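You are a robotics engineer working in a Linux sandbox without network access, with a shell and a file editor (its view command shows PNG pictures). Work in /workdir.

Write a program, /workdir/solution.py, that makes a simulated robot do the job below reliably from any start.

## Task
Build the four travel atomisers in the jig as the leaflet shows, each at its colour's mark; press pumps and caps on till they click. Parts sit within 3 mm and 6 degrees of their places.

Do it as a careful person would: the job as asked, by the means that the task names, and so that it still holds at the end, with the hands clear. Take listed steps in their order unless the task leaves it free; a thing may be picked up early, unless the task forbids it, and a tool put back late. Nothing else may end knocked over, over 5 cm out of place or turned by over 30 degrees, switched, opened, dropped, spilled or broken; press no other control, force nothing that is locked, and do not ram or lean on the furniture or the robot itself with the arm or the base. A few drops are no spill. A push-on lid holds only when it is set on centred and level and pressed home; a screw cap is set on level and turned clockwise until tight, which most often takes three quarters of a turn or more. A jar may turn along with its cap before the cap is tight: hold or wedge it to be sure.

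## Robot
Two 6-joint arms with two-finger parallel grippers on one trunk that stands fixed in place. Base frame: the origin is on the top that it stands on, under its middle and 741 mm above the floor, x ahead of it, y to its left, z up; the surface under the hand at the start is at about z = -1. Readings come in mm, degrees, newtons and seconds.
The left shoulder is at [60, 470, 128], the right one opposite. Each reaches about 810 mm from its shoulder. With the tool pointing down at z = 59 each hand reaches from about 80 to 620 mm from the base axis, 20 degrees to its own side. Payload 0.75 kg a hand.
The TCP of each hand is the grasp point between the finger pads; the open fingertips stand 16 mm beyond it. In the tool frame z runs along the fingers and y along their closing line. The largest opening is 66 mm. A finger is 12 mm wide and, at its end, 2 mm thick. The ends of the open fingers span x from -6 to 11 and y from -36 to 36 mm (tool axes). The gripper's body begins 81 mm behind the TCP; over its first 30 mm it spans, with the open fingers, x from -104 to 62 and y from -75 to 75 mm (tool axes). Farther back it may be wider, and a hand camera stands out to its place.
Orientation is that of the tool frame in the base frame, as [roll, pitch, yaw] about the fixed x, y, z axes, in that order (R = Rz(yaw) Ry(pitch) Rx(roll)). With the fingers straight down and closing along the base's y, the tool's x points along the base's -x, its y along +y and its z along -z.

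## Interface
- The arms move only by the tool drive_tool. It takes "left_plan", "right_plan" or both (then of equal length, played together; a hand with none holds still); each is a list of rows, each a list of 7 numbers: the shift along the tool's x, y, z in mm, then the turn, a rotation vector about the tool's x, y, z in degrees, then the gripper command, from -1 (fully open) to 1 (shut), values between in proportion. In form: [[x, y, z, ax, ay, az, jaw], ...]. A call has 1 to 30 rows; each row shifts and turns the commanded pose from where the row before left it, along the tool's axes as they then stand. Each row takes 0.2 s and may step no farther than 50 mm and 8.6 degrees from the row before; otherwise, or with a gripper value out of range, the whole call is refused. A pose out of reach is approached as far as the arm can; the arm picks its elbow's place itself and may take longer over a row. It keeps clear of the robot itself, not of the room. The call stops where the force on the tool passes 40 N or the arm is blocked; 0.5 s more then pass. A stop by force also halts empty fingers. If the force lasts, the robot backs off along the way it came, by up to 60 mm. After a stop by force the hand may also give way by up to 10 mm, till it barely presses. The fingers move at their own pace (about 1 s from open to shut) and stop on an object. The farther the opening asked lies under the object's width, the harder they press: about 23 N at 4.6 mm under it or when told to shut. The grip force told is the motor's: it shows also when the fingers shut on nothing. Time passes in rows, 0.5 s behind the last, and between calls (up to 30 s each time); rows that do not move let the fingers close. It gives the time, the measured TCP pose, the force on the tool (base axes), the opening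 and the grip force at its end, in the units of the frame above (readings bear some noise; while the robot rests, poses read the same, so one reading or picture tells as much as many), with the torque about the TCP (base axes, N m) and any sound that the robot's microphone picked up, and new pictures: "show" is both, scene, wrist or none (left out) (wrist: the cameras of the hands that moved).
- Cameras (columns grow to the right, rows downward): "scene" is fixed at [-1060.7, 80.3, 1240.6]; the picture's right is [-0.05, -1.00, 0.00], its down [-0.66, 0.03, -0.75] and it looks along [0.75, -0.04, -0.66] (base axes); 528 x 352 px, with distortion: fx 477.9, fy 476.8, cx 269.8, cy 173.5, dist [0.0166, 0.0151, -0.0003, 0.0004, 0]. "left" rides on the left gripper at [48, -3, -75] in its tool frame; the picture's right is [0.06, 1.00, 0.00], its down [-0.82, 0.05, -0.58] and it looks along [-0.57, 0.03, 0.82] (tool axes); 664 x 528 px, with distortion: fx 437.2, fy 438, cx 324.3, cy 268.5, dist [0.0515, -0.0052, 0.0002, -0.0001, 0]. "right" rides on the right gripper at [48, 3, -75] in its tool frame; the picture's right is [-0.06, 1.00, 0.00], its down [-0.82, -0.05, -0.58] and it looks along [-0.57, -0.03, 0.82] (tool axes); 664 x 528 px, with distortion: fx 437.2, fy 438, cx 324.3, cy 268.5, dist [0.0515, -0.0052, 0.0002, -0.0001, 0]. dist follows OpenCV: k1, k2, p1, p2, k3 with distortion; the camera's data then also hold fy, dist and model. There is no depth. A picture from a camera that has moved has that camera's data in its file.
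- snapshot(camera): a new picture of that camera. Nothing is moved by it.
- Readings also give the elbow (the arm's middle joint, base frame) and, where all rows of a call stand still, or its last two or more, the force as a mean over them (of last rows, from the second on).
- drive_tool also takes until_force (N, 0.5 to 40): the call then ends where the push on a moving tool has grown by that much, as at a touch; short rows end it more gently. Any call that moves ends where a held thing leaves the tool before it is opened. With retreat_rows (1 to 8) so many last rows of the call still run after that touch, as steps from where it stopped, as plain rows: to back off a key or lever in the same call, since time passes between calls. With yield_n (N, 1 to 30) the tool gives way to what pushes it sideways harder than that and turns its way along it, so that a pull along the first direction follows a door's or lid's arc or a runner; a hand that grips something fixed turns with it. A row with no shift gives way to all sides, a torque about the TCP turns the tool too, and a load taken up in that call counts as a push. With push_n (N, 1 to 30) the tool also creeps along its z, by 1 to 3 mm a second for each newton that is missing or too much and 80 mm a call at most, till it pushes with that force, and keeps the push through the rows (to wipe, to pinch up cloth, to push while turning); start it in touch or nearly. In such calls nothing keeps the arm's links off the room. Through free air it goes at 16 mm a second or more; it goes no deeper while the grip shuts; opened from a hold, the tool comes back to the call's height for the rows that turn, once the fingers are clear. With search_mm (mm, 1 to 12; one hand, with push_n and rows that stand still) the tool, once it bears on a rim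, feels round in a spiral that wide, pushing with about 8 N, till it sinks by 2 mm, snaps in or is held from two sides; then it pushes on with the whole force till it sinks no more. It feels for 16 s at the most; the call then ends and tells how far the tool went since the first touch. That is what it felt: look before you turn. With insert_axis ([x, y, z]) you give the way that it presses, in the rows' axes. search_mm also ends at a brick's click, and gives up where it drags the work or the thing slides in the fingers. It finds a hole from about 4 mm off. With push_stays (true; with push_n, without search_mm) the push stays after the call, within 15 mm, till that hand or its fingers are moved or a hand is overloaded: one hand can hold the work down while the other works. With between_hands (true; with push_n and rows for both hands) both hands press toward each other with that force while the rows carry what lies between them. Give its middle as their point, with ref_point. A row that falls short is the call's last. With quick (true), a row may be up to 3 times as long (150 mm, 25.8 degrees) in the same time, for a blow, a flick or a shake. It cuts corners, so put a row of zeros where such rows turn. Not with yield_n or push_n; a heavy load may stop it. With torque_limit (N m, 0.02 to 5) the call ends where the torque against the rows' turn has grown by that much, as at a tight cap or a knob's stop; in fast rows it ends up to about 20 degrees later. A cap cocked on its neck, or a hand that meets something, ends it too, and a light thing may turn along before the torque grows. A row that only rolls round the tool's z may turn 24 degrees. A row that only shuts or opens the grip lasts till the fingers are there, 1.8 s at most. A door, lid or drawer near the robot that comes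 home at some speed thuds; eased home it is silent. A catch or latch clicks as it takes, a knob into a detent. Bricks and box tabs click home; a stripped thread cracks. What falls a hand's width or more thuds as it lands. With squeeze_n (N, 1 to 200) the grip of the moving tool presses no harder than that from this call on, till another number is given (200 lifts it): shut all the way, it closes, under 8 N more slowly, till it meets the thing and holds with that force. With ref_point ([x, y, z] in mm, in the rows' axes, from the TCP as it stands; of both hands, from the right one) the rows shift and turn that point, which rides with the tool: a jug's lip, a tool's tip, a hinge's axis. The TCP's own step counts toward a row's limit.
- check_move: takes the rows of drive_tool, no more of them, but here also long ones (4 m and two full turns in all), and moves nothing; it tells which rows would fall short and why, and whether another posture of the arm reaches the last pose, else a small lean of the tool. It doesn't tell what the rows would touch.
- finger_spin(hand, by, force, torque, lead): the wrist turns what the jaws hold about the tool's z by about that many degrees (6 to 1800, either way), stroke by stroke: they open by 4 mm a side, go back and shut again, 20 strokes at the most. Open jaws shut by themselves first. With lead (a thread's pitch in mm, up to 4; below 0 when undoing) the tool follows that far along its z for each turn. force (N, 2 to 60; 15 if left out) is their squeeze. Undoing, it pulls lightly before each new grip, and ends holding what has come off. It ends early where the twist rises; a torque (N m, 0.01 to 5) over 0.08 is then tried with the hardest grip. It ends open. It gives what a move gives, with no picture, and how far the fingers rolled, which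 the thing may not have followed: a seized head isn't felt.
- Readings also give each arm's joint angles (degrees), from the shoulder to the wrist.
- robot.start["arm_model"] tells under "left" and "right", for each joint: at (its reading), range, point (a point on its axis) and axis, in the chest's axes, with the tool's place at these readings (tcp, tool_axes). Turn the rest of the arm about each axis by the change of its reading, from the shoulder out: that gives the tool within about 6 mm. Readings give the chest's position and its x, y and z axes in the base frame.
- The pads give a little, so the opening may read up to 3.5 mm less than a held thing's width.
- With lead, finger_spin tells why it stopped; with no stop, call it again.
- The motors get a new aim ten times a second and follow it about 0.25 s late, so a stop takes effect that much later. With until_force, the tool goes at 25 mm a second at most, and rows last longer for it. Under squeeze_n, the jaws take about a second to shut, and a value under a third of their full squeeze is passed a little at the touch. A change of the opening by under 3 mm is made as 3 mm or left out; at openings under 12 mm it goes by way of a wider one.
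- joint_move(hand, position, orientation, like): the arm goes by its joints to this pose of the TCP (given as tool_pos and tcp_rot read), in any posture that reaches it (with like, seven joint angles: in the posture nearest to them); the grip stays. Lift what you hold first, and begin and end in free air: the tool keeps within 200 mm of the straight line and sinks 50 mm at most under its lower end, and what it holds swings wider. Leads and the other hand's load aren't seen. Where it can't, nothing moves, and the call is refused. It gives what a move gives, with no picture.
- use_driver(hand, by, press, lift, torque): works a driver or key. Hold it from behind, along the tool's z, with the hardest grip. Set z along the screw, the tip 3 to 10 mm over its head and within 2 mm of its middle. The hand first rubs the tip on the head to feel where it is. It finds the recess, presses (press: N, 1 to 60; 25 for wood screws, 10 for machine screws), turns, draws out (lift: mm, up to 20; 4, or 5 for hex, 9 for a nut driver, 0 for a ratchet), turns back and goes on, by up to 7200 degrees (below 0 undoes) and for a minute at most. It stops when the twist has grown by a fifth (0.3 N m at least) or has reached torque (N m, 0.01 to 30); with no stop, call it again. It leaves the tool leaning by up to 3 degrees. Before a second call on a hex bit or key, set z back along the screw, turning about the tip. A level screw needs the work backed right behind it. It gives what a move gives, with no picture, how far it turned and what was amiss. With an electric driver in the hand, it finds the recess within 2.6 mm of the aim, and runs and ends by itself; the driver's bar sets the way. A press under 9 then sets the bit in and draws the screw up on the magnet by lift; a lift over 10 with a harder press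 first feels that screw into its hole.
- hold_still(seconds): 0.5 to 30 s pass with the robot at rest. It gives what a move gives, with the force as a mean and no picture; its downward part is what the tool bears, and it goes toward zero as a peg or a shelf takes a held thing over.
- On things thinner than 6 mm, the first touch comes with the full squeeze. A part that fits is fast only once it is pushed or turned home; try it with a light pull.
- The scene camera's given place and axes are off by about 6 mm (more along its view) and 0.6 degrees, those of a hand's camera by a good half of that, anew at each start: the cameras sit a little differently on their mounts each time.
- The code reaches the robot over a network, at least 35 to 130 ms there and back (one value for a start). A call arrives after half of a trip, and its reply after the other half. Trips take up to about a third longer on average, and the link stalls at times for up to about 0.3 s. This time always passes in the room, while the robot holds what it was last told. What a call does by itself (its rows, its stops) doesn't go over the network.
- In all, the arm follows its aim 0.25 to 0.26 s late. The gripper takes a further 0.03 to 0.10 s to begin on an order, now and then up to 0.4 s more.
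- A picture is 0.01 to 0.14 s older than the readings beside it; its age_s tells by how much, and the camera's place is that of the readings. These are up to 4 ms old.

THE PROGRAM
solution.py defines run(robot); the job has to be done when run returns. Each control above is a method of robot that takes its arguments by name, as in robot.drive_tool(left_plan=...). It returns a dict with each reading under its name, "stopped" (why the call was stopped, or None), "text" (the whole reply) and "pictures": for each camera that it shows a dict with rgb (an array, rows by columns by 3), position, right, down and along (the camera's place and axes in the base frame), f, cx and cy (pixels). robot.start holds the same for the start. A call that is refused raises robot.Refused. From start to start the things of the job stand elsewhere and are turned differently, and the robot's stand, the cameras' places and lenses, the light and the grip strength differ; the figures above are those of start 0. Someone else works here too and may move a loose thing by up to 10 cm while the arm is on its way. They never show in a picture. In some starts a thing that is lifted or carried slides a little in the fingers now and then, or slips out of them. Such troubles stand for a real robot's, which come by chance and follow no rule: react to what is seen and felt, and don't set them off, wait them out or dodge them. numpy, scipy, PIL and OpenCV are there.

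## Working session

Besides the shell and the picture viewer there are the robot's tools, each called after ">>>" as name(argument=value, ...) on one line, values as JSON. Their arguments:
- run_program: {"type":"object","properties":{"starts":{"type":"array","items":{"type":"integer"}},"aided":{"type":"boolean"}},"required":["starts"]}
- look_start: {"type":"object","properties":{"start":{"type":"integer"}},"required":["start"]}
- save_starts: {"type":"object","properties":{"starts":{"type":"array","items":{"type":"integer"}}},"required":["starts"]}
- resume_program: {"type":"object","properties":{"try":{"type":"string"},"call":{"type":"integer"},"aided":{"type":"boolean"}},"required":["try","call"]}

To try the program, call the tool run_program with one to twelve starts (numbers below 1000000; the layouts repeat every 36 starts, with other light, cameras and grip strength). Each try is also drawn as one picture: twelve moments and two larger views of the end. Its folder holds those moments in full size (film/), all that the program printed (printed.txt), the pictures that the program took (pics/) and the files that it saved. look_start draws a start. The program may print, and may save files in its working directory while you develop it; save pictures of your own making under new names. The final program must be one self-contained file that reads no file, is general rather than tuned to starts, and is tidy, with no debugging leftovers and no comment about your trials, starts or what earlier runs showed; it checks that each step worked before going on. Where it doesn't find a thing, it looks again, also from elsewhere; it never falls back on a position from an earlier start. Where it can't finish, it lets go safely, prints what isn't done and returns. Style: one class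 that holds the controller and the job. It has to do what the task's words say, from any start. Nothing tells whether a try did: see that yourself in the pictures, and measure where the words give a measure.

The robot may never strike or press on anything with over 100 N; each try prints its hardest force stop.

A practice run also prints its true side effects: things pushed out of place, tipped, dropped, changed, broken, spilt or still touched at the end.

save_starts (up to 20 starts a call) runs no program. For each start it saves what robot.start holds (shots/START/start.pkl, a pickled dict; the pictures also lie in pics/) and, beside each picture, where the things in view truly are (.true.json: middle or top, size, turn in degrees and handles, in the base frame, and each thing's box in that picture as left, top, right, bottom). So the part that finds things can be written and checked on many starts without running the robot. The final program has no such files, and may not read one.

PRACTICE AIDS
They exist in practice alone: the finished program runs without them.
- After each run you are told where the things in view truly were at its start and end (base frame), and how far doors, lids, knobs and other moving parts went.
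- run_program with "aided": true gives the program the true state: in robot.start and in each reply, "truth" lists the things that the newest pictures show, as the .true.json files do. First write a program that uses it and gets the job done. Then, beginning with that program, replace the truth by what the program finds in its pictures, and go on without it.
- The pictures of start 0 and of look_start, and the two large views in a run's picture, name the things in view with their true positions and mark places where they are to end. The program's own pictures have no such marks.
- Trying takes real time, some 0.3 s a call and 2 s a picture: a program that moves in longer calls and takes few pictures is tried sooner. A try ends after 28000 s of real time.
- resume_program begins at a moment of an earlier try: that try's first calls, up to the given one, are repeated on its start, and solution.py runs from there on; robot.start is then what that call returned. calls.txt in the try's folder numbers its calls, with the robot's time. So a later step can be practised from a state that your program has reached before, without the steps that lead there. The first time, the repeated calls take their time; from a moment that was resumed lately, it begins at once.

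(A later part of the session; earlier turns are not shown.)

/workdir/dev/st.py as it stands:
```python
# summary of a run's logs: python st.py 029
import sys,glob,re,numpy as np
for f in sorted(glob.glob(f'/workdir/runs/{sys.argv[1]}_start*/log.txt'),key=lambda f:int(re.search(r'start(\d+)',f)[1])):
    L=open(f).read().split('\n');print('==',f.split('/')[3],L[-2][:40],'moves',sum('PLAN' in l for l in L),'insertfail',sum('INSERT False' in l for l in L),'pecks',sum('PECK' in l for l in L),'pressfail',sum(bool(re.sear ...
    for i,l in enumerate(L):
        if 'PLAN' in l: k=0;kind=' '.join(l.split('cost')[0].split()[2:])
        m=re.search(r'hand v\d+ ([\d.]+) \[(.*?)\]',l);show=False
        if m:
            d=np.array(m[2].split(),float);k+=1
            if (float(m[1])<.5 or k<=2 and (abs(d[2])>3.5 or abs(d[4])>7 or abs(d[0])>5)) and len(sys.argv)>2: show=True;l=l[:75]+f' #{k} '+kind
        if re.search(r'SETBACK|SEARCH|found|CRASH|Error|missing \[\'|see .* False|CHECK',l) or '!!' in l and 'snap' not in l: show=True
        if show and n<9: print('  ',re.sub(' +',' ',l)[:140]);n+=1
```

>>> run_program(starts=[0,1,2,4,5,6,7,8,9,10,11,13], aided=true)

```text
start 0: the program ran to its end; ended at 747 s after 565 calls; force stops 1, the hardest at 40 N; side effects: atomisers pump1 is still touched; picture: runs/029_start0/film.png
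truly, at the start (base frame, mm): pink shell middle [370.0, 182.0, 28.0], turned -75.0 degrees; glass vial middle [373.0, 422.0, 39.0], turned -97.0 degrees; gold shell middle [274.0, 24.0, 28.0], turned 26.0 degrees; glass vial middle [367.0, 374.0, 39.0], turned -97.0 degrees; teal shell middle [31.0, 163.0, 28.0], turned -152.0 degrees; glass vial middle [361.0, 326.0, 39.0], turned -97.0 degrees; purple shell middle [122.0, 101.0, 28.0], turned -63.0 degrees; glass vial middle [356.0, 279.0, 39.0], turned -97.0 degrees; spray pump middle [199.0, -144.0, 44.0], turned -59.0 degrees; pink cap middle [66.0, -256.0, 12.0], turned -15.0 degrees; spray pump middle [224.0, -186.0, 44.0], turned -59.0 degrees; gold cap middle [422.0, -279.0, 12.0], turned -151.0 degrees; spray pump middle [248.0, -227.0, 44.0], turned -59.0 degrees; teal cap middle [343.0, 24.0, 12.0], turned -49.0 degrees; spray pump middle [273.0, -268.0, 44.0], turned -59.0 degrees; purple cap middle [311.0, 86.0, 12.0], turned -4.0 degrees
truly, at the end (base frame, mm): pink shell middle [241.0, 150.0, 34.0], turned -93.0 degrees; glass vial middle [241.0, 151.0, 43.0], turned -149.0 degrees; gold shell middle [238.0, 96.0, 35.0], turned -37.0 degrees; glass vial middle [238.0, 97.0, 44.0], turned -132.0 degrees; teal shell middle [235.0, 42.0, 34.0], turned -110.0 degrees; spray pump middle [241.0, 151.0, 56.0], turned 179.0 degrees; pink cap middle [66.0, -256.0, 12.0], turned -15.0 degrees; spray pump middle [237.0, 92.0, 85.0], turned -48.0 degrees; gold cap middle [422.0, -279.0, 12.0], turned -151.0 degrees; spray pump middle [248.0, -228.0, 44.0], turned -59.0 degrees; teal cap middle [343.0, 24.0, 12.0], turned -49.0 degrees; spray pump middle [273.0, -269.0, 44.0], turned -59.0 degrees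; purple cap middle [311.0, 86.0, 12.0], turned -4.0 degrees; vial holder middle [364.0, 350.0, 13.0], turned -97.0 degrees; pump holder middle [235.0, -207.0, 29.0], turned -59.0 degrees; leaflet middle [559.0, 5.0, 132.0], turned -87.0 degrees

start 1: the program ran to its end; ended at 1213 s after 927 calls; force stops 0; side effects: none; picture: runs/029_start1/film.png
truly, at the start (base frame, mm): glass vial middle [313.0, 274.0, 36.0], turned -82.0 degrees; gold shell middle [446.0, -130.0, 25.0], turned 146.0 degrees; glass vial middle [320.0, 227.0, 36.0], turned -82.0 degrees; teal shell middle [441.0, 144.0, 25.0], turned 67.0 degrees; glass vial middle [327.0, 179.0, 36.0], turned -82.0 degrees; purple shell middle [118.0, -2.0, 25.0], turned 96.0 degrees; glass vial middle [334.0, 132.0, 36.0], turned -82.0 degrees; spray pump middle [358.0, -234.0, 41.0], turned -89.0 degrees; pink cap middle [476.0, -266.0, 9.0], turned -129.0 degrees; spray pump middle [358.0, -282.0, 41.0], turned -89.0 degrees; gold cap middle [367.0, -490.0, 9.0], turned -49.0 degrees; spray pump middle [359.0, -330.0, 41.0], turned -89.0 degrees; teal cap middle [277.0, -328.0, 9.0], turned -72.0 degrees; spray pump middle [360.0, -378.0, 41.0], turned -89.0 degrees; purple cap middle [158.0, -162.0, 9.0], turned 172.0 degrees; vial holder middle [324.0, 203.0, 10.0], turned -82.0 degrees
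truly, at the end (base frame, mm): pink shell middle [287.0, 31.0, 31.0], turned 2.0 degrees; glass vial middle [287.0, 31.0, 40.0], turned -110.0 degrees; gold shell middle [294.0, -23.0, 31.0], turned 169.0 degrees; glass vial middle [294.0, -23.0, 40.0], turned -101.0 degrees; teal shell middle [300.0, -77.0, 31.0], turned 39.0 degrees; glass vial middle [300.0, -77.0, 40.0], turned -85.0 degrees; purple shell middle [307.0, -130.0, 31.0], turned 24.0 degrees; glass vial middle [307.0, -130.0, 40.0], turned 171.0 degrees; spray pump middle [287.0, 31.0, 53.0], turned -60.0 degrees; pink cap middle [287.0, 31.0, 74.0], turned -29.0 degrees; spray pump middle [294.0, -23.0, 53.0], turned -59.0 degrees; gold cap middle [294.0, -23.0, 74.0], turned -178.0 degrees; spray pump middle [300.0, -77.0, 53.0], turned -59.0 degrees; teal cap middle [300.0, -77.0, 74.0], turned 115.0 degrees; spray pump middle [307.0, -130.0, 53.0], turned -49.0 degrees; purple cap middle [307.0, -130.0, 74.0], turned 99.0 degrees

start 2: the program ran to its end; ended at 1192 s after 885 calls; force stops 0; side effects: none; picture: runs/029_start2/film.png
truly, at the start (base frame, mm): pink shell middle [171.0, 359.0, 28.0], turned 7.0 degrees; glass vial middle [236.0, 349.0, 39.0], turned -79.0 degrees; gold shell middle [91.0, 194.0, 28.0], turned 154.0 degrees; glass vial middle [245.0, 302.0, 39.0], turned -79.0 degrees; teal shell middle [117.0, 331.0, 28.0], turned 6.0 degrees; glass vial middle [254.0, 255.0, 39.0], turned -79.0 degrees; purple shell middle [94.0, 105.0, 28.0], turned 179.0 degrees; glass vial middle [263.0, 208.0, 39.0], turned -79.0 degrees; spray pump middle [329.0, -140.0, 44.0], turned -67.0 degrees; pink cap middle [2.0, -236.0, 12.0], turned -65.0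 degrees; spray pump middle [348.0, -184.0, 44.0], turned -67.0 degrees; gold cap middle [163.0, -275.0, 12.0], turned -168.0 degrees; spray pump middle [367.0, -228.0, 44.0], turned -67.0 degrees; teal cap middle [169.0, -175.0, 12.0], turned -105.0 degrees; spray pump middle [386.0, -272.0, 44.0], turned -67.0 degrees; purple cap middle [332.0, -56.0, 12.0], turned 79.0 degrees
truly, at the end (base frame, mm): pink shell middle [190.0, 107.0, 34.0], turned -148.0 degrees; gold shell middle [203.0, 54.0, 34.0], turned 165.0 degrees; teal shell middle [216.0, 2.0, 34.0], turned -129.0 degrees; purple shell middle [228.0, -51.0, 34.0], turned -173.0 degrees; pink cap middle [190.0, 107.0, 77.0], turned -67.0 degrees; gold cap middle [203.0, 54.0, 77.0], turned 134.0 degrees; teal cap middle [216.0, 2.0, 77.0], turned -51.0 degrees; purple cap middle [228.0, -51.0, 77.0], turned 56.0 degrees; vial holder middle [247.0, 280.0, 13.0], turned -79.0 degrees; leaflet middle [447.0, 210.0, 131.0], turned -70.0 degrees; pump holder middle [358.0, -206.0, 29.0], turned -67.0 degrees

start 4: the program ran to its end; ended at 1286 s after 901 calls; force stops 0; side effects: none; picture: runs/029_start4/film.png
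truly, at the start (base frame, mm): pink shell middle [337.0, 134.0, 26.0], turned 163.0 degrees; glass vial middle [408.0, 260.0, 37.0], turned -75.0 degrees; gold shell middle [347.0, -95.0, 26.0], turned 42.0 degrees; glass vial middle [420.0, 214.0, 37.0], turned -75.0 degrees; teal shell middle [114.0, 322.0, 26.0], turned -159.0 degrees; glass vial middle [432.0, 168.0, 37.0], turned -75.0 degrees; purple shell middle [428.0, 5.0, 26.0], turned 95.0 degrees; glass vial middle [445.0, 121.0, 37.0], turned -75.0 degrees; spray pump middle [448.0, -207.0, 42.0], turned -84.0 degrees; pink cap middle [333.0, -190.0, 10.0], turned 131.0 degrees; spray pump middle [453.0, -254.0, 42.0], turned -84.0 degrees; gold cap middle [306.0, -341.0, 10.0], turned -60.0 degrees; spray pump middle [458.0, -302.0, 42.0], turned -84.0 degrees; teal cap middle [367.0, 26.0, 10.0], turned -55.0 degrees; spray pump middle [463.0, -350.0, 42.0], turned -84.0 degrees; purple cap middle [209.0, -429.0, 10.0], turned 83.0 degrees
truly, at the end (base frame, mm): pink shell middle [302.0, 33.0, 32.0], turned 150.0 degrees; gold shell middle [304.0, -22.0, 32.0], turned -67.0 degrees; purple shell middle [307.0, -130.0, 32.0], turned 101.0 degrees; pink cap middle [302.0, 33.0, 75.0], turned 81.0 degrees; gold cap middle [304.0, -22.0, 75.0], turned 155.0 degrees; teal cap middle [306.0, -76.0, 75.0], turned 116.0 degrees; purple cap middle [307.0, -130.0, 75.0], turned 84.0 degrees; pump holder middle [456.0, -278.0, 27.0], turned -84.0 degrees; vial holder middle [421.0, 197.0, 11.0], turned -76.0 degrees

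start 5: the program ran to its end; ended at 1250 s after 979 calls; force stops 0; side effects: none; picture: runs/029_start5/film.png
truly, at the start (base frame, mm): pink shell middle [265.0, 428.0, 25.0], turned -78.0 degrees; glass vial middle [296.0, 229.0, 36.0], turned -81.0 degrees; gold shell middle [490.0, 172.0, 25.0], turned -63.0 degrees; glass vial middle [304.0, 182.0, 36.0], turned -81.0 degrees; teal shell middle [385.0, 14.0, 25.0], turned -172.0 degrees; glass vial middle [311.0, 135.0, 36.0], turned -81.0 degrees; purple shell middle [332.0, -24.0, 25.0], turned 58.0 degrees; glass vial middle [319.0, 87.0, 36.0], turned -81.0 degrees; spray pump middle [337.0, -303.0, 41.0], turned -98.0 degrees; pink cap middle [187.0, -357.0, 9.0], turned 0.0 degrees; spray pump middle [330.0, -351.0, 41.0], turned -98.0 degrees; gold cap middle [370.0, -191.0, 9.0], turned -66.0 degrees; spray pump middle [323.0, -398.0, 41.0], turned -98.0 degrees; teal cap middle [526.0, -457.0, 9.0], turned 16.0 degrees; spray pump middle [316.0, -446.0, 41.0], turned -98.0 degrees; purple cap middle [200.0, -253.0, 9.0], turned 69.0 degrees
truly, at the end (base frame, mm): pink shell middle [263.0, 12.0, 31.0], turned -134.0 degrees; gold shell middle [263.0, -42.0, 31.0], turned -98.0 degrees; teal shell middle [264.0, -96.0, 31.0], turned -147.0 degrees; purple shell middle [264.0, -150.0, 31.0], turned 56.0 degrees; pink cap middle [263.0, 12.0, 74.0], turned -31.0 degrees; gold cap middle [263.0, -42.0, 74.0], turned -19.0 degrees; teal cap middle [264.0, -96.0, 74.0], turned -6.0 degrees; purple cap middle [264.0, -150.0, 74.0], turned 112.0 degrees; pump holder middle [325.0, -375.0, 26.0], turned -98.0 degrees; vial holder middle [308.0, 157.0, 10.0], turned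 -80.0 degrees

start 6: the program ran to its end; ended at 1383 s after 1070 calls; force stops 0; side effects: none; picture: runs/029_start6/film.png
truly, at the start (base frame, mm): pink shell middle [198.0, 272.0, 28.0], turned -117.0 degrees; glass vial middle [298.0, 414.0, 39.0], turned -95.0 degrees; gold shell middle [94.0, 298.0, 28.0], turned 21.0 degrees; glass vial middle [294.0, 367.0, 39.0], turned -95.0 degrees; teal shell middle [140.0, 129.0, 28.0], turned 78.0 degrees; glass vial middle [290.0, 319.0, 39.0], turned -95.0 degrees; purple shell middle [458.0, 256.0, 28.0], turned -56.0 degrees; glass vial middle [286.0, 271.0, 39.0], turned -95.0 degrees; pink cap middle [275.0, 112.0, 12.0], turned 42.0 degrees; spray pump middle [202.0, -201.0, 44.0], turned -86.0 degrees; gold cap middle [288.0, -297.0, 12.0], turned -40.0 degrees; spray pump middle [205.0, -249.0, 44.0], turned -86.0 degrees; teal cap middle [129.0, -235.0, 12.0], turned 135.0 degrees; spray pump middle [209.0, -297.0, 44.0], turned -86.0 degrees; purple cap middle [241.0, -430.0, 12.0], turned -103.0 degrees; vial holder middle [292.0, 343.0, 13.0], turned -95.0 degrees
truly, at the end (base frame, mm): pink shell middle [226.0, 121.0, 34.0], turned -128.0 degrees; gold shell middle [225.0, 67.0, 34.0], turned 70.0 degrees; teal shell middle [223.0, 13.0, 34.0], turned 82.0 degrees; purple shell middle [222.0, -42.0, 34.0], turned -98.0 degrees; glass vial middle [222.0, -42.0, 43.0], turned -124.0 degrees; pink cap middle [226.0, 121.0, 77.0], turned -63.0 degrees; gold cap middle [225.0, 67.0, 77.0], turned -135.0 degrees; teal cap middle [223.0, 13.0, 77.0], turned -127.0 degrees; spray pump middle [222.0, -42.0, 56.0], turned -56.0 degrees; purple cap middle [222.0, -42.0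, 77.0], turned -62.0 degrees; vial holder middle [294.0, 342.0, 13.0], turned -95.0 degrees; pump holder middle [203.0, -226.0, 29.0], turned -87.0 degrees

start 7: the program ran to its end; ended at 1195 s after 894 calls; force stops 0; side effects: none; picture: runs/029_start7/film.png
truly, at the start (base frame, mm): pink shell middle [241.0, 436.0, 24.0], turned 148.0 degrees; glass vial middle [246.0, 352.0, 35.0], turned -88.0 degrees; gold shell middle [361.0, -9.0, 24.0], turned 69.0 degrees; glass vial middle [247.0, 304.0, 35.0], turned -88.0 degrees; teal shell middle [77.0, 208.0, 24.0], turned 37.0 degrees; glass vial middle [249.0, 256.0, 35.0], turned -88.0 degrees; purple shell middle [335.0, 390.0, 24.0], turned 23.0 degrees; glass vial middle [250.0, 208.0, 35.0], turned -88.0 degrees; spray pump middle [376.0, -75.0, 40.0], turned -106.0 degrees; pink cap middle [162.0, -6.0, 8.0], turned 152.0 degrees; spray pump middle [362.0, -121.0, 40.0], turned -106.0 degrees; gold cap middle [405.0, -273.0, 8.0], turned 118.0 degrees; spray pump middle [349.0, -167.0, 40.0], turned -106.0 degrees; teal cap middle [368.0, 157.0, 8.0], turned -139.0 degrees; spray pump middle [336.0, -213.0, 40.0], turned -106.0 degrees; purple cap middle [178.0, -343.0, 8.0], turned 132.0 degrees
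truly, at the end (base frame, mm): pink shell middle [278.0, 109.0, 30.0], turned 131.0 degrees; gold shell middle [285.0, 55.0, 30.0], turned 66.0 degrees; teal shell middle [291.0, 2.0, 30.0], turned 61.0 degrees; purple shell middle [299.0, -52.0, 30.0], turned -25.0 degrees; glass vial middle [299.0, -52.0, 39.0], turned -99.0 degrees; pink cap middle [278.0, 109.0, 73.0], turned -111.0 degrees; gold cap middle [285.0, 55.0, 73.0], turned 80.0 degrees; teal cap middle [291.0, 2.0, 73.0], turned 13.0 degrees; spray pump middle [299.0, -52.0, 52.0], turned -91.0 degrees; purple cap middle [299.0, -52.0, 73.0], turned 0.0 degrees; vial holder middle [248.0, 279.0, 9.0], turned -89.0 degrees; pump holder middle [355.0, -145.0, 25.0], turned -106.0 degrees

start 8: the program ran to its end; ended at 1215 s after 880 calls; force stops 0; side effects: none; picture: runs/029_start8/film.png
truly, at the start (base frame, mm): pink shell middle [367.0, 402.0, 25.0], turned -60.0 degrees; glass vial middle [262.0, 299.0, 36.0], turned -58.0 degrees; gold shell middle [173.0, -41.0, 25.0], turned 62.0 degrees; glass vial middle [287.0, 258.0, 36.0], turned -58.0 degrees; teal shell middle [426.0, 193.0, 25.0], turned -11.0 degrees; glass vial middle [312.0, 217.0, 36.0], turned -58.0 degrees; purple shell middle [351.0, -132.0, 25.0], turned -169.0 degrees; glass vial middle [337.0, 177.0, 36.0], turned -58.0 degrees; spray pump middle [379.0, -240.0, 41.0], turned -84.0 degrees; pink cap middle [451.0, -150.0, 9.0], turned 117.0 degrees; spray pump middle [384.0, -288.0, 41.0], turned -84.0 degrees; gold cap middle [509.0, -416.0, 9.0], turned -21.0 degrees; spray pump middle [390.0, -335.0, 41.0], turned -84.0 degrees; teal cap middle [248.0, -457.0, 9.0], turned 52.0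 degrees; purple cap middle [221.0, 9.0, 9.0], turned -156.0 degrees; vial holder middle [299.0, 238.0, 10.0], turned -58.0 degrees
truly, at the end (base frame, mm): pink shell middle [284.0, 30.0, 31.0], turned -107.0 degrees; gold shell middle [290.0, -23.0, 31.0], turned 49.0 degrees; teal shell middle [296.0, -77.0, 31.0], turned -43.0 degrees; purple shell middle [302.0, -131.0, 31.0], turned -149.0 degrees; pink cap middle [284.0, 30.0, 75.0], turned -173.0 degrees; gold cap middle [290.0, -23.0, 75.0], turned 123.0 degrees; teal cap middle [296.0, -77.0, 75.0], turned 84.0 degrees; purple cap middle [302.0, -131.0, 75.0], turned 91.0 degrees; pump holder middle [387.0, -310.0, 26.0], turned -84.0 degrees; vial holder middle [299.0, 240.0, 10.0], turned -59.0 degrees

start 9: the program ran to its end; ended at 1487 s after 1068 calls; force stops 0; side effects: none; picture: runs/029_start9/film.png
truly, at the start (base frame, mm): pink shell middle [135.0, 247.0, 19.0], turned -96.0 degrees; glass vial middle [325.0, 320.0, 30.0], turned -108.0 degrees; glass vial middle [310.0, 275.0, 30.0], turned -108.0 degrees; teal shell middle [393.0, 119.0, 19.0], turned 167.0 degrees; glass vial middle [295.0, 229.0, 30.0], turned -108.0 degrees; purple shell middle [315.0, 3.0, 19.0], turned 89.0 degrees; glass vial middle [280.0, 184.0, 30.0], turned -108.0 degrees; pink cap middle [168.0, -207.0, 3.0], turned 178.0 degrees; gold cap middle [248.0, -446.0, 3.0], turned 81.0 degrees; teal cap middle [75.0, -323.0, 3.0], turned 64.0 degrees; purple cap middle [303.0, -118.0, 3.0], turned -43.0 degrees; leaflet middle [475.0, -201.0, 123.0], turned -111.0 degrees; pump holder middle [217.0, -290.0, 20.0], turned -104.0 degrees; vial holder middle [302.0, 252.0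, 4.0], turned -108.0 degrees
truly, at the end (base frame, mm): teal shell middle [211.0, -39.0, 25.0], turned 141.0 degrees; purple shell middle [198.0, -92.0, 25.0], turned 92.0 degrees; glass vial middle [199.0, -91.0, 34.0], turned -133.0 degrees; pink cap middle [237.0, 66.0, 68.0], turned 172.0 degrees; gold cap middle [224.0, 14.0, 68.0], turned -132.0 degrees; teal cap middle [211.0, -39.0, 68.0], turned -164.0 degrees; spray pump middle [199.0, -91.0, 47.0], turned 174.0 degrees; purple cap middle [198.0, -92.0, 68.0], turned 113.0 degrees; pump holder middle [217.0, -291.0, 20.0], turned -104.0 degrees; vial holder middle [303.0, 253.0, 4.0], turned -109.0 degrees; leaflet middle [475.0, -201.0, 123.0], turned -111.0 degrees

start 10: the program ran to its end; ended at 1311 s after 945 calls; force stops 0; side effects: none; picture: runs/029_start10/film.png
truly, at the start (base frame, mm): pink shell middle [46.0, 121.0, 26.0], turned -90.0 degrees; glass vial middle [223.0, 434.0, 37.0], turned -78.0 degrees; gold shell middle [50.0, 64.0, 26.0], turned 13.0 degrees; glass vial middle [233.0, 387.0, 37.0], turned -78.0 degrees; teal shell middle [126.0, 180.0, 26.0], turned -72.0 degrees; glass vial middle [243.0, 340.0, 37.0], turned -78.0 degrees; purple shell middle [324.0, 138.0, 26.0], turned -153.0 degrees; glass vial middle [253.0, 293.0, 37.0], turned -78.0 degrees; spray pump middle [196.0, -70.0, 42.0], turned -78.0 degrees; pink cap middle [296.0, 75.0, 10.0], turned -5.0 degrees; gold cap middle [116.0, 9.0, 10.0], turned 32.0 degrees; teal cap middle [90.0, 227.0, 10.0], turned 129.0 degrees; spray pump middle [227.0, -211.0, 42.0], turned -78.0 degrees; purple cap middle [122.0, -173.0, 10.0], turned 177.0 degrees; pump holder middle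 [211.0, -140.0, 27.0], turned -78.0 degrees; leaflet middle [498.0, 220.0, 130.0], turned -61.0 degrees
truly, at the end (base frame, mm): pink shell middle [183.0, 191.0, 32.0], turned -78.0 degrees; gold shell middle [196.0, 139.0, 32.0], turned -60.0 degrees; teal shell middle [208.0, 86.0, 32.0], turned -61.0 degrees; purple shell middle [220.0, 33.0, 32.0], turned -171.0 degrees; pink cap middle [183.0, 191.0, 75.0], turned -100.0 degrees; gold cap middle [196.0, 139.0, 75.0], turned -79.0 degrees; teal cap middle [208.0, 86.0, 75.0], turned -126.0 degrees; purple cap middle [220.0, 33.0, 75.0], turned 118.0 degrees; vial holder middle [239.0, 363.0, 11.0], turned -78.0 degrees; leaflet middle [498.0, 220.0, 130.0], turned -61.0 degrees; pump holder middle [209.0, -141.0, 27.0], turned -79.0 degrees

start 11: the program ran to its end; ended at 1208 s after 929 calls; force stops 0; side effects: none; picture: runs/029_start11/film.png
truly, at the start (base frame, mm): pink shell middle [351.0, 121.0, 19.0], turned -83.0 degrees; glass vial middle [229.0, 452.0, 30.0], turned -83.0 degrees; gold shell middle [314.0, 217.0, 19.0], turned -3.0 degrees; glass vial middle [235.0, 404.0, 30.0], turned -83.0 degrees; teal shell middle [397.0, 155.0, 19.0], turned 126.0 degrees; glass vial middle [240.0, 356.0, 30.0], turned -83.0 degrees; purple shell middle [198.0, 69.0, 19.0], turned 107.0 degrees; glass vial middle [246.0, 309.0, 30.0], turned -83.0 degrees; spray pump middle [340.0, -39.0, 35.0], turned -85.0 degrees; pink cap middle [452.0, -139.0, 3.0], turned 113.0 degrees; spray pump middle [344.0, -86.0, 35.0], turned -85.0 degrees; gold cap middle [39.0, 123.0, 3.0], turned -161.0 degrees; spray pump middle [348.0, -134.0, 35.0], turned -85.0 degrees; teal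 cap middle [245.0, -157.0, 3.0], turned 6.0 degrees; spray pump middle [352.0, -182.0, 35.0], turned -85.0 degrees; purple cap middle [397.0, -306.0, 3.0], turned -146.0 degrees
truly, at the end (base frame, mm): pink shell middle [250.0, 208.0, 25.0], turned -90.0 degrees; gold shell middle [258.0, 154.0, 25.0], turned -17.0 degrees; teal shell middle [264.0, 101.0, 25.0], turned 107.0 degrees; purple shell middle [272.0, 48.0, 25.0], turned 115.0 degrees; pink cap middle [250.0, 208.0, 68.0], turned -94.0 degrees; gold cap middle [258.0, 154.0, 68.0], turned -166.0 degrees; teal cap middle [264.0, 101.0, 68.0], turned -30.0 degrees; purple cap middle [272.0, 48.0, 68.0], turned -92.0 degrees; vial holder middle [237.0, 381.0, 4.0], turned -83.0 degrees

start 13: the program ran to its end; ended at 1272 s after 933 calls; force stops 0; side effects: none; picture: runs/029_start13/film.png
truly, at the start (base frame, mm): pink shell middle [129.0, 315.0, 24.0], turned -157.0 degrees; glass vial middle [249.0, 408.0, 35.0], turned -70.0 degrees; gold shell middle [404.0, -72.0, 24.0], turned -155.0 degrees; glass vial middle [265.0, 363.0, 35.0], turned -70.0 degrees; teal shell middle [414.0, 216.0, 24.0], turned 10.0 degrees; glass vial middle [282.0, 318.0, 35.0], turned -70.0 degrees; purple shell middle [113.0, 207.0, 24.0], turned 132.0 degrees; glass vial middle [298.0, 273.0, 35.0], turned -70.0 degrees; spray pump middle [257.0, -109.0, 40.0], turned -85.0 degrees; pink cap middle [334.0, -369.0, 8.0], turned 73.0 degrees; spray pump middle [261.0, -157.0, 40.0], turned -85.0 degrees; gold cap middle [192.0, -189.0, 8.0], turned 70.0 degrees; spray pump middle [265.0, -205.0, 40.0], turned -85.0 degrees; teal cap middle [398.0, 114.0, 8.0], turned -172.0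 degrees; spray pump middle [269.0, -253.0, 40.0], turned -85.0 degrees; purple cap middle [191.0, 4.0, 8.0], turned -26.0 degrees
truly, at the end (base frame, mm): pink shell middle [300.0, 116.0, 30.0], turned 86.0 degrees; gold shell middle [302.0, 62.0, 30.0], turned -121.0 degrees; teal shell middle [305.0, 8.0, 30.0], turned -15.0 degrees; purple shell middle [308.0, -46.0, 30.0], turned 152.0 degrees; pink cap middle [300.0, 116.0, 73.0], turned -54.0 degrees; gold cap middle [302.0, 62.0, 73.0], turned -77.0 degrees; teal cap middle [305.0, 8.0, 73.0], turned -107.0 degrees; purple cap middle [308.0, -46.0, 73.0], turned 160.0 degrees; vial holder middle [274.0, 341.0, 9.0], turned -70.0 degrees; pump holder middle [262.0, -181.0, 25.0], turned -85.0 degrees
```

```bash
cd /workdir/dev; python st.py 029 v
```

```text
== 029_start0 565/747 END [3, 2, 2, 2] moves 10 insertfail 3 pecks 6 pressfail 0
   360/533 hand v89 0.76 [-0.3 -0.6 -3.9 0. -0.2] 9.8 [ 197.5 -147.5 116. #1 pump right 45
   564/746 !! ['stopped in row 2 (right hand): the force on the tool passed its limit at 40 N (the readings are from after the stop); the comma
   565/747 CRASH ^^^^^^^^^^^^
   KeyError: 'right'
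== 029_start1 927/1213 END [4, 4, 4, 4] moves 21 insertfail 0 pecks 3 pressfail 0
   860/1144 hand v170 0.90 [-0.5 -0.1 -3.7 0.2 -4.1] 24.8 [ 199. -226.3 #2 purple cap right -55
== 029_start2 885/1192 END [4, 4, 4, 4] moves 21 insertfail 0 pecks 1 pressfail 0
== 029_start4 901/1286 END [4, 4, 4, 4] moves 22 insertfail 0 pecks 1 pressfail 0
== 029_start5 979/1250 END [4, 4, 4, 4] moves 22 insertfail 1 pecks 4 pressfail 0
   236/372 hand v64 0.63 [ 7.6 -0.8 -5.9 -0.7 -3. ] 15.6 [327.8 91.4 72. ] #1 vial right 30
== 029_start6 1070/1383 END [4, 4, 4, 4] moves 24 insertfail 1 pecks 9 pressfail 0
   1021/1322 see v167 purple cap False 0.50 [0. 0. 0.] [ 321.4 -148.6 35.1]/0 T[330, -146, 21]/0
   1021/1322 SEARCH purple cap [ 321.4 -148.6 35.1]
   1025/1328 found [ 330.8 -147.7 22. ]/0 T[330, -146, 21]/0
== 029_start7 894/1195 END [4, 4, 4, 4] moves 21 insertfail 0 pecks 2 pressfail 0
== 029_start8 880/1215 END [4, 4, 4, 4] moves 22 insertfail 0 pecks 1 pressfail 0
   205/344 hand v60 0.73 [-0.4 -0.1 -3.7 -0.2 0.2] 24.2 [287. 28.5 69.4] #2 pink shell left 10
   525/744 see v111 pink cap False 0.00 [0. 0. 0.] [ 453.6 -149.8 11.5]/90 T[451, -81, 9]/90
   526/745 SEARCH pink cap [ 453.6 -149.8 11.5]
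   530/751 found [453. -81.1 10.7]/90 T[451, -81, 9]/90
== 029_start9 1068/1487 END [4, 4, 4, 4] moves 32 insertfail 0 pecks 3 pressfail 0
   180/308 hand v54 0.71 [-1.3 0.1 3.9 -0.1 -1.9] 24.8 [225.8 10.9 69.7] #2 gold shell right 10
   431/627 see v96 pump False 0.67 [0. 0. 0.] [225.1 13.5 50.6]/0 T[224, 14, 49]/0
   431/627 SEARCH pump [225.1 13.5 50.6]
   435/634 found [225.1 13.5 50.6]/0 T[224, 14, 49]/0
   453/666 see v99 pump False 0.86 [0. 0. 0.] [ 212. -314.5 36.6]/0 T[211, -314, 35]/0
   454/668 SEARCH pump [ 212. -314.5 36.6]
   458/673 found [ 211.1 -315.6 36.6]/0 T[211, -314, 35]/0
   520/741 see v108 pump False 0.84 [0. 0. 0.] [ 199.6 -362.2 36.6]/0 T[199, -360, 35]/0
   521/742 SEARCH pump [ 199.6 -362.2 36.6]
== 029_start10 945/1311 END [4, 4, 4, 4] moves 24 insertfail 0 pecks 0 pressfail 0
== 029_start11 929/1208 END [4, 4, 4, 4] moves 23 insertfail 0 pecks 3 pressfail 0
   1/0 !! ['head pan, tilt: [4.9, 59.6]']
   2/1 !! ['head pan, tilt: [4.9, 59.6]']
   3/4 !! ['head pan, tilt: [4.9, 59.6]']
   4/5 !! ['head pan, tilt: [4.9, 59.6]']
   5/9 !! ['head pan, tilt: [4.9, 59.6]']
   6/13 !! ['head pan, tilt: [4.9, 59.6]']
   7/14 !! ['head pan, tilt: [4.9, 59.6]']
   8/18 !! ['head pan, tilt: [4.9, 59.6]']
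   9/21 !! ['head pan, tilt: [4.9, 59.6]']
== 029_start13 933/1272 END [4, 4, 4, 4] moves 24 insertfail 1 pecks 1 pressfail 0
   323/469 hand v82 0.53 [ 12.5 -0.6 3.3 0.5 -15.1] 16.0 [250.2 407.7 #1 vial left 10
   326/474 hand v83 0.62 [-0.8 -0.5 3.8 -0.3 1.1] 16.0 [292.6 113.5 121.1] #2 vial left 10
   470/644 see v100 pump False 0.83 [0. 0. 0.] [ 257.8 -205.4 39.1]/0 T[264, -205, 40]/0
   471/645 SEARCH pump [ 257.8 -205.4 39.1]
   475/651 found [ 257.9 -206. 39.1]/0 T[264, -205, 40]/0
   477/655 see v103 pump False 0.83 [0. 0. 0.] [ 257.9 -206. 39.1]/0 T[264, -205, 40]/0
   478/656 SEARCH pump [ 257.9 -206. 39.1]
   482/663 found [ 257.8 -205.9 39.1]/0 T[264, -205, 40]/0
   852/1153 see v157 purple cap False 0.00 [0. 0. 0.] [183.3 2.7 6. ]/90 T[201, 92, 8]/90
```

```bash
cd /workdir; wc -l dev/job.py; cat dev/spy.py
```

```text
1640 dev/job.py
# logging subclass for development runs
from job import *
import job,pickle,os,time,traceback
np.set_printoptions(linewidth=200,suppress=True,precision=1)
class Spy:
    def __init__(s,robot,e): s.r=robot;s.e=e;s.start=robot.start;s.Refused=robot.Refused;s.n=0
    def __getattr__(s,name):
        def f(**k):
            r=getattr(s.r,name)(**k);s.n+=1
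            odd=[l[:170] for l in r['text'].split('\n') if not l.startswith(('left_','right_','chest','time','stops so')) and 'joints allow' not in l]
            if odd: s.e.say('  !!',odd)
            return r
        return f
def nm(p): return ('' if p.kind in TINTS else getattr(p,'colour',''))+' '+p.kind
def tilt(P): return round(np.degrees(np.arccos(np.clip(P[2,2],-1,1))))
class Dev(AtomiserBuilder):
    def __init__(s,robot):
        super().__init__(Spy(robot,s));s.nv=0;os.makedirs('views',exist_ok=True);s.f=open('log.txt','w',buffering=1);s.ref=np.eye(4);s.ag=0
    def say(s,*a): print('%d/%.0f'%(s.robot.n,s.reading['time_s']),*a,file=s.f)
    def look(s,h):
        v=super().look(h);s.nv+=1
        d=dict(vars(v));d['rgb']=cv2.imencode('.jpg',v.rgb,[1,97])[1];d['free']=cv2.imencode('.png',v.free)[1]
        d.update(tag=traceback.extract_stack()[-2].name,truth=s.reading.get('truth'),errors=s.errors,jig=s.jig,state={k:vars(s)[k] for k in('parts','fixtures','stacks','load','marks')})
        pickle.dump(d,open(f'views/{s.nv:03d}.pkl','wb'));return v
    def true(s,p,near):
        c=[t for t in s.reading.get('truth') or [] if t['name'].endswith(nm(p).strip())];c.sort(key=lambda t:norm(np.array(t['centre'])-near))
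        return 'T%s/%s'%([int(x) for x in c[0]['centre']],c[0]['tilt']) if c else ''
    def mid(s,p,P):
        m=apply(P,[0,0,SHAPES[p.kind].length/2]);return '%s/%d %s'%(m,tilt(P),s.true(p,m))
    def dump(s,name):
        pickle.dump(dict({k:v for k,v in vars(s).items() if k not in('robot','reading','f')},ncall=s.robot.n),open(name+'.pkl','wb'));s.say('DUMP',name,'cpu %.0f'%time.process_time())
    def restore(s,path): vars(s).update(pickle.load(open(path,'rb')));s.robot.n=s.ncall
    def fit(s,*a,**k):
        r=super().fit(*a,**k);s.ag=max(s.ag,r[1]);return r
    def recognise(s,p,views,doubt):
        old=p.pose;s.ag=0;r=super().recognise(p,views,doubt);s.say('  see v%d'%s.nv,nm(p),bool(r),'%.2f'%s.ag,(p.pose-old)[:3,3],s.mid(p,p.pose));return r
    def look_in_hand(s,h,*a):
        L=s.load[h];old=L.held;s.ag=0;r=super().look_in_hand(h,*a);s.say('  hand v%d %.2f'%(s.nv,s.ag),to_vector(inv(old)@L.held)[:5],s.opening(h),s.mid(L.part,s.carried(h)));return r
    def plan(s,p,goal):
        a,b=super().plan(p,goal);s.say('PLAN',nm(p),a.hand,a.lean,'cost %.1f %.1f room %.0f %.0f'%(a.cost,b.cost,a.room,b.room),'to',b.place.hole,b.place.pose[:2,3],tilt(b.place.pose),s.joints_for(a.hand,a.tool).astype(int),s.joints_for(a.hand,b.tool).astype(int));return a,b
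    def where(s,h):
        L=s.load[h]
        return '%s F%s %s'%(to_vector(inv(s.ref)@s.carried(h))[:5],np.array(s.reading[h+'_wrist_force']).round(),s.true(L.part,s.tool(h)[:3,3])) if L else ''
    def insert(s,h,place,target):
        s.ref=target;r=super().insert(h,place,target);s.say('  INSERT',bool(r),s.where(h));return r
    def set_down(s,h,target): s.ref=target;return super().set_down(h,target)
    def align(s,h,point,goal,tol):
        n=s.robot.n;super().align(h,point,goal,tol);s.al='align n%d %.1f'%(s.robot.n-n,norm(s.joint_step(h,point,goal)[1][[0,4]]))
    def sink(s,h,*a):
        n=s.robot.n;r=super().sink(h,*a);s.say('    ',vars(s).pop('al',''),'sink n%d %.1f'%(s.robot.n-n,r),s.where(h));return r
    tr=None
    def rise(s,h,p,z):
        if apply(s.tool(h),p)[2]<z-.7: s.say('     PECK')
        super().rise(h,p,z)
    def drive(s,h,*a,**k):
        q0,c0=s.joints(h),inverse(h,s.sent[h]);r=super().drive(h,*a,**k)
        with open('trace.pkl','ab') as f: pickle.dump((s.robot.n,h,[x.name for x in traceback.extract_stack()[-6:-1]],q0,c0,s.joints(h),inverse(h,s.sent[h]),s.drift[h].copy(),len(a[0])),f)
        if s.tr is not None and traceback.extract_stack()[-3].name=='press':
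            s.say('     tip',apply(s.tool(h),[PAD_X,0,16])-s.tr[1],'z',s.tool(h)[:2,2]*57.3,'F',np.array(s.reading[h+'_wrist_force']).round(),s.true(s.tr[0],s.tr[1]))
        return r
    def press(s,p,hole):
        top=p.pose[:3,3].copy();top[2]=s.jig[2,3]-15+BUILD[p.kind].seat+2+SHAPES[p.kind].length;s.tr=p,top
        r=super().press(p,hole);s.tr=None;s.say('  PRESS',p.kind,s.active,r,s.opening(s.active),s.joints(s.active).astype(int),s.true(p,p.pose[:3,3]));return r
    def fill(s,kind,hole):
        try: super().fill(kind,hole);s.dump(f'{kind}{hole}')
        except Setback as e: s.tr=None;s.say('SETBACK',e);s.dump('setback%d'%s.robot.n);raise
    def search(s,p,near):
        s.say('SEARCH',nm(p),near);super().search(p,near);s.say('  found',p.pose is not None and s.mid(p,p.pose))
    def survey(s):
        super().survey();m=np.array([norm(x.misfit) for x in s.jig_sightings]);s.say('SURVEY v%d'%s.nv,'cal %d %.1f %.1f'%(len(m),np.median(m),m.max()),to_vector(s.jig),list(s.fixtures),'missing',[nm(p) for p in s.parts if p.pose is None])
def main(robot,resume=None,cls=Dev):
    s=cls(robot)
    try:
        if resume: s.restore('/workdir/runs/'+resume+'.pkl');s.recover()
        else: s.prepare();s.dump('ready')
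        s.build()
    except Exception: s.say('CRASH',traceback.format_exc()[-900:])
    s.say('END',[sum(p.done for p in st) for st in s.stacks])
```

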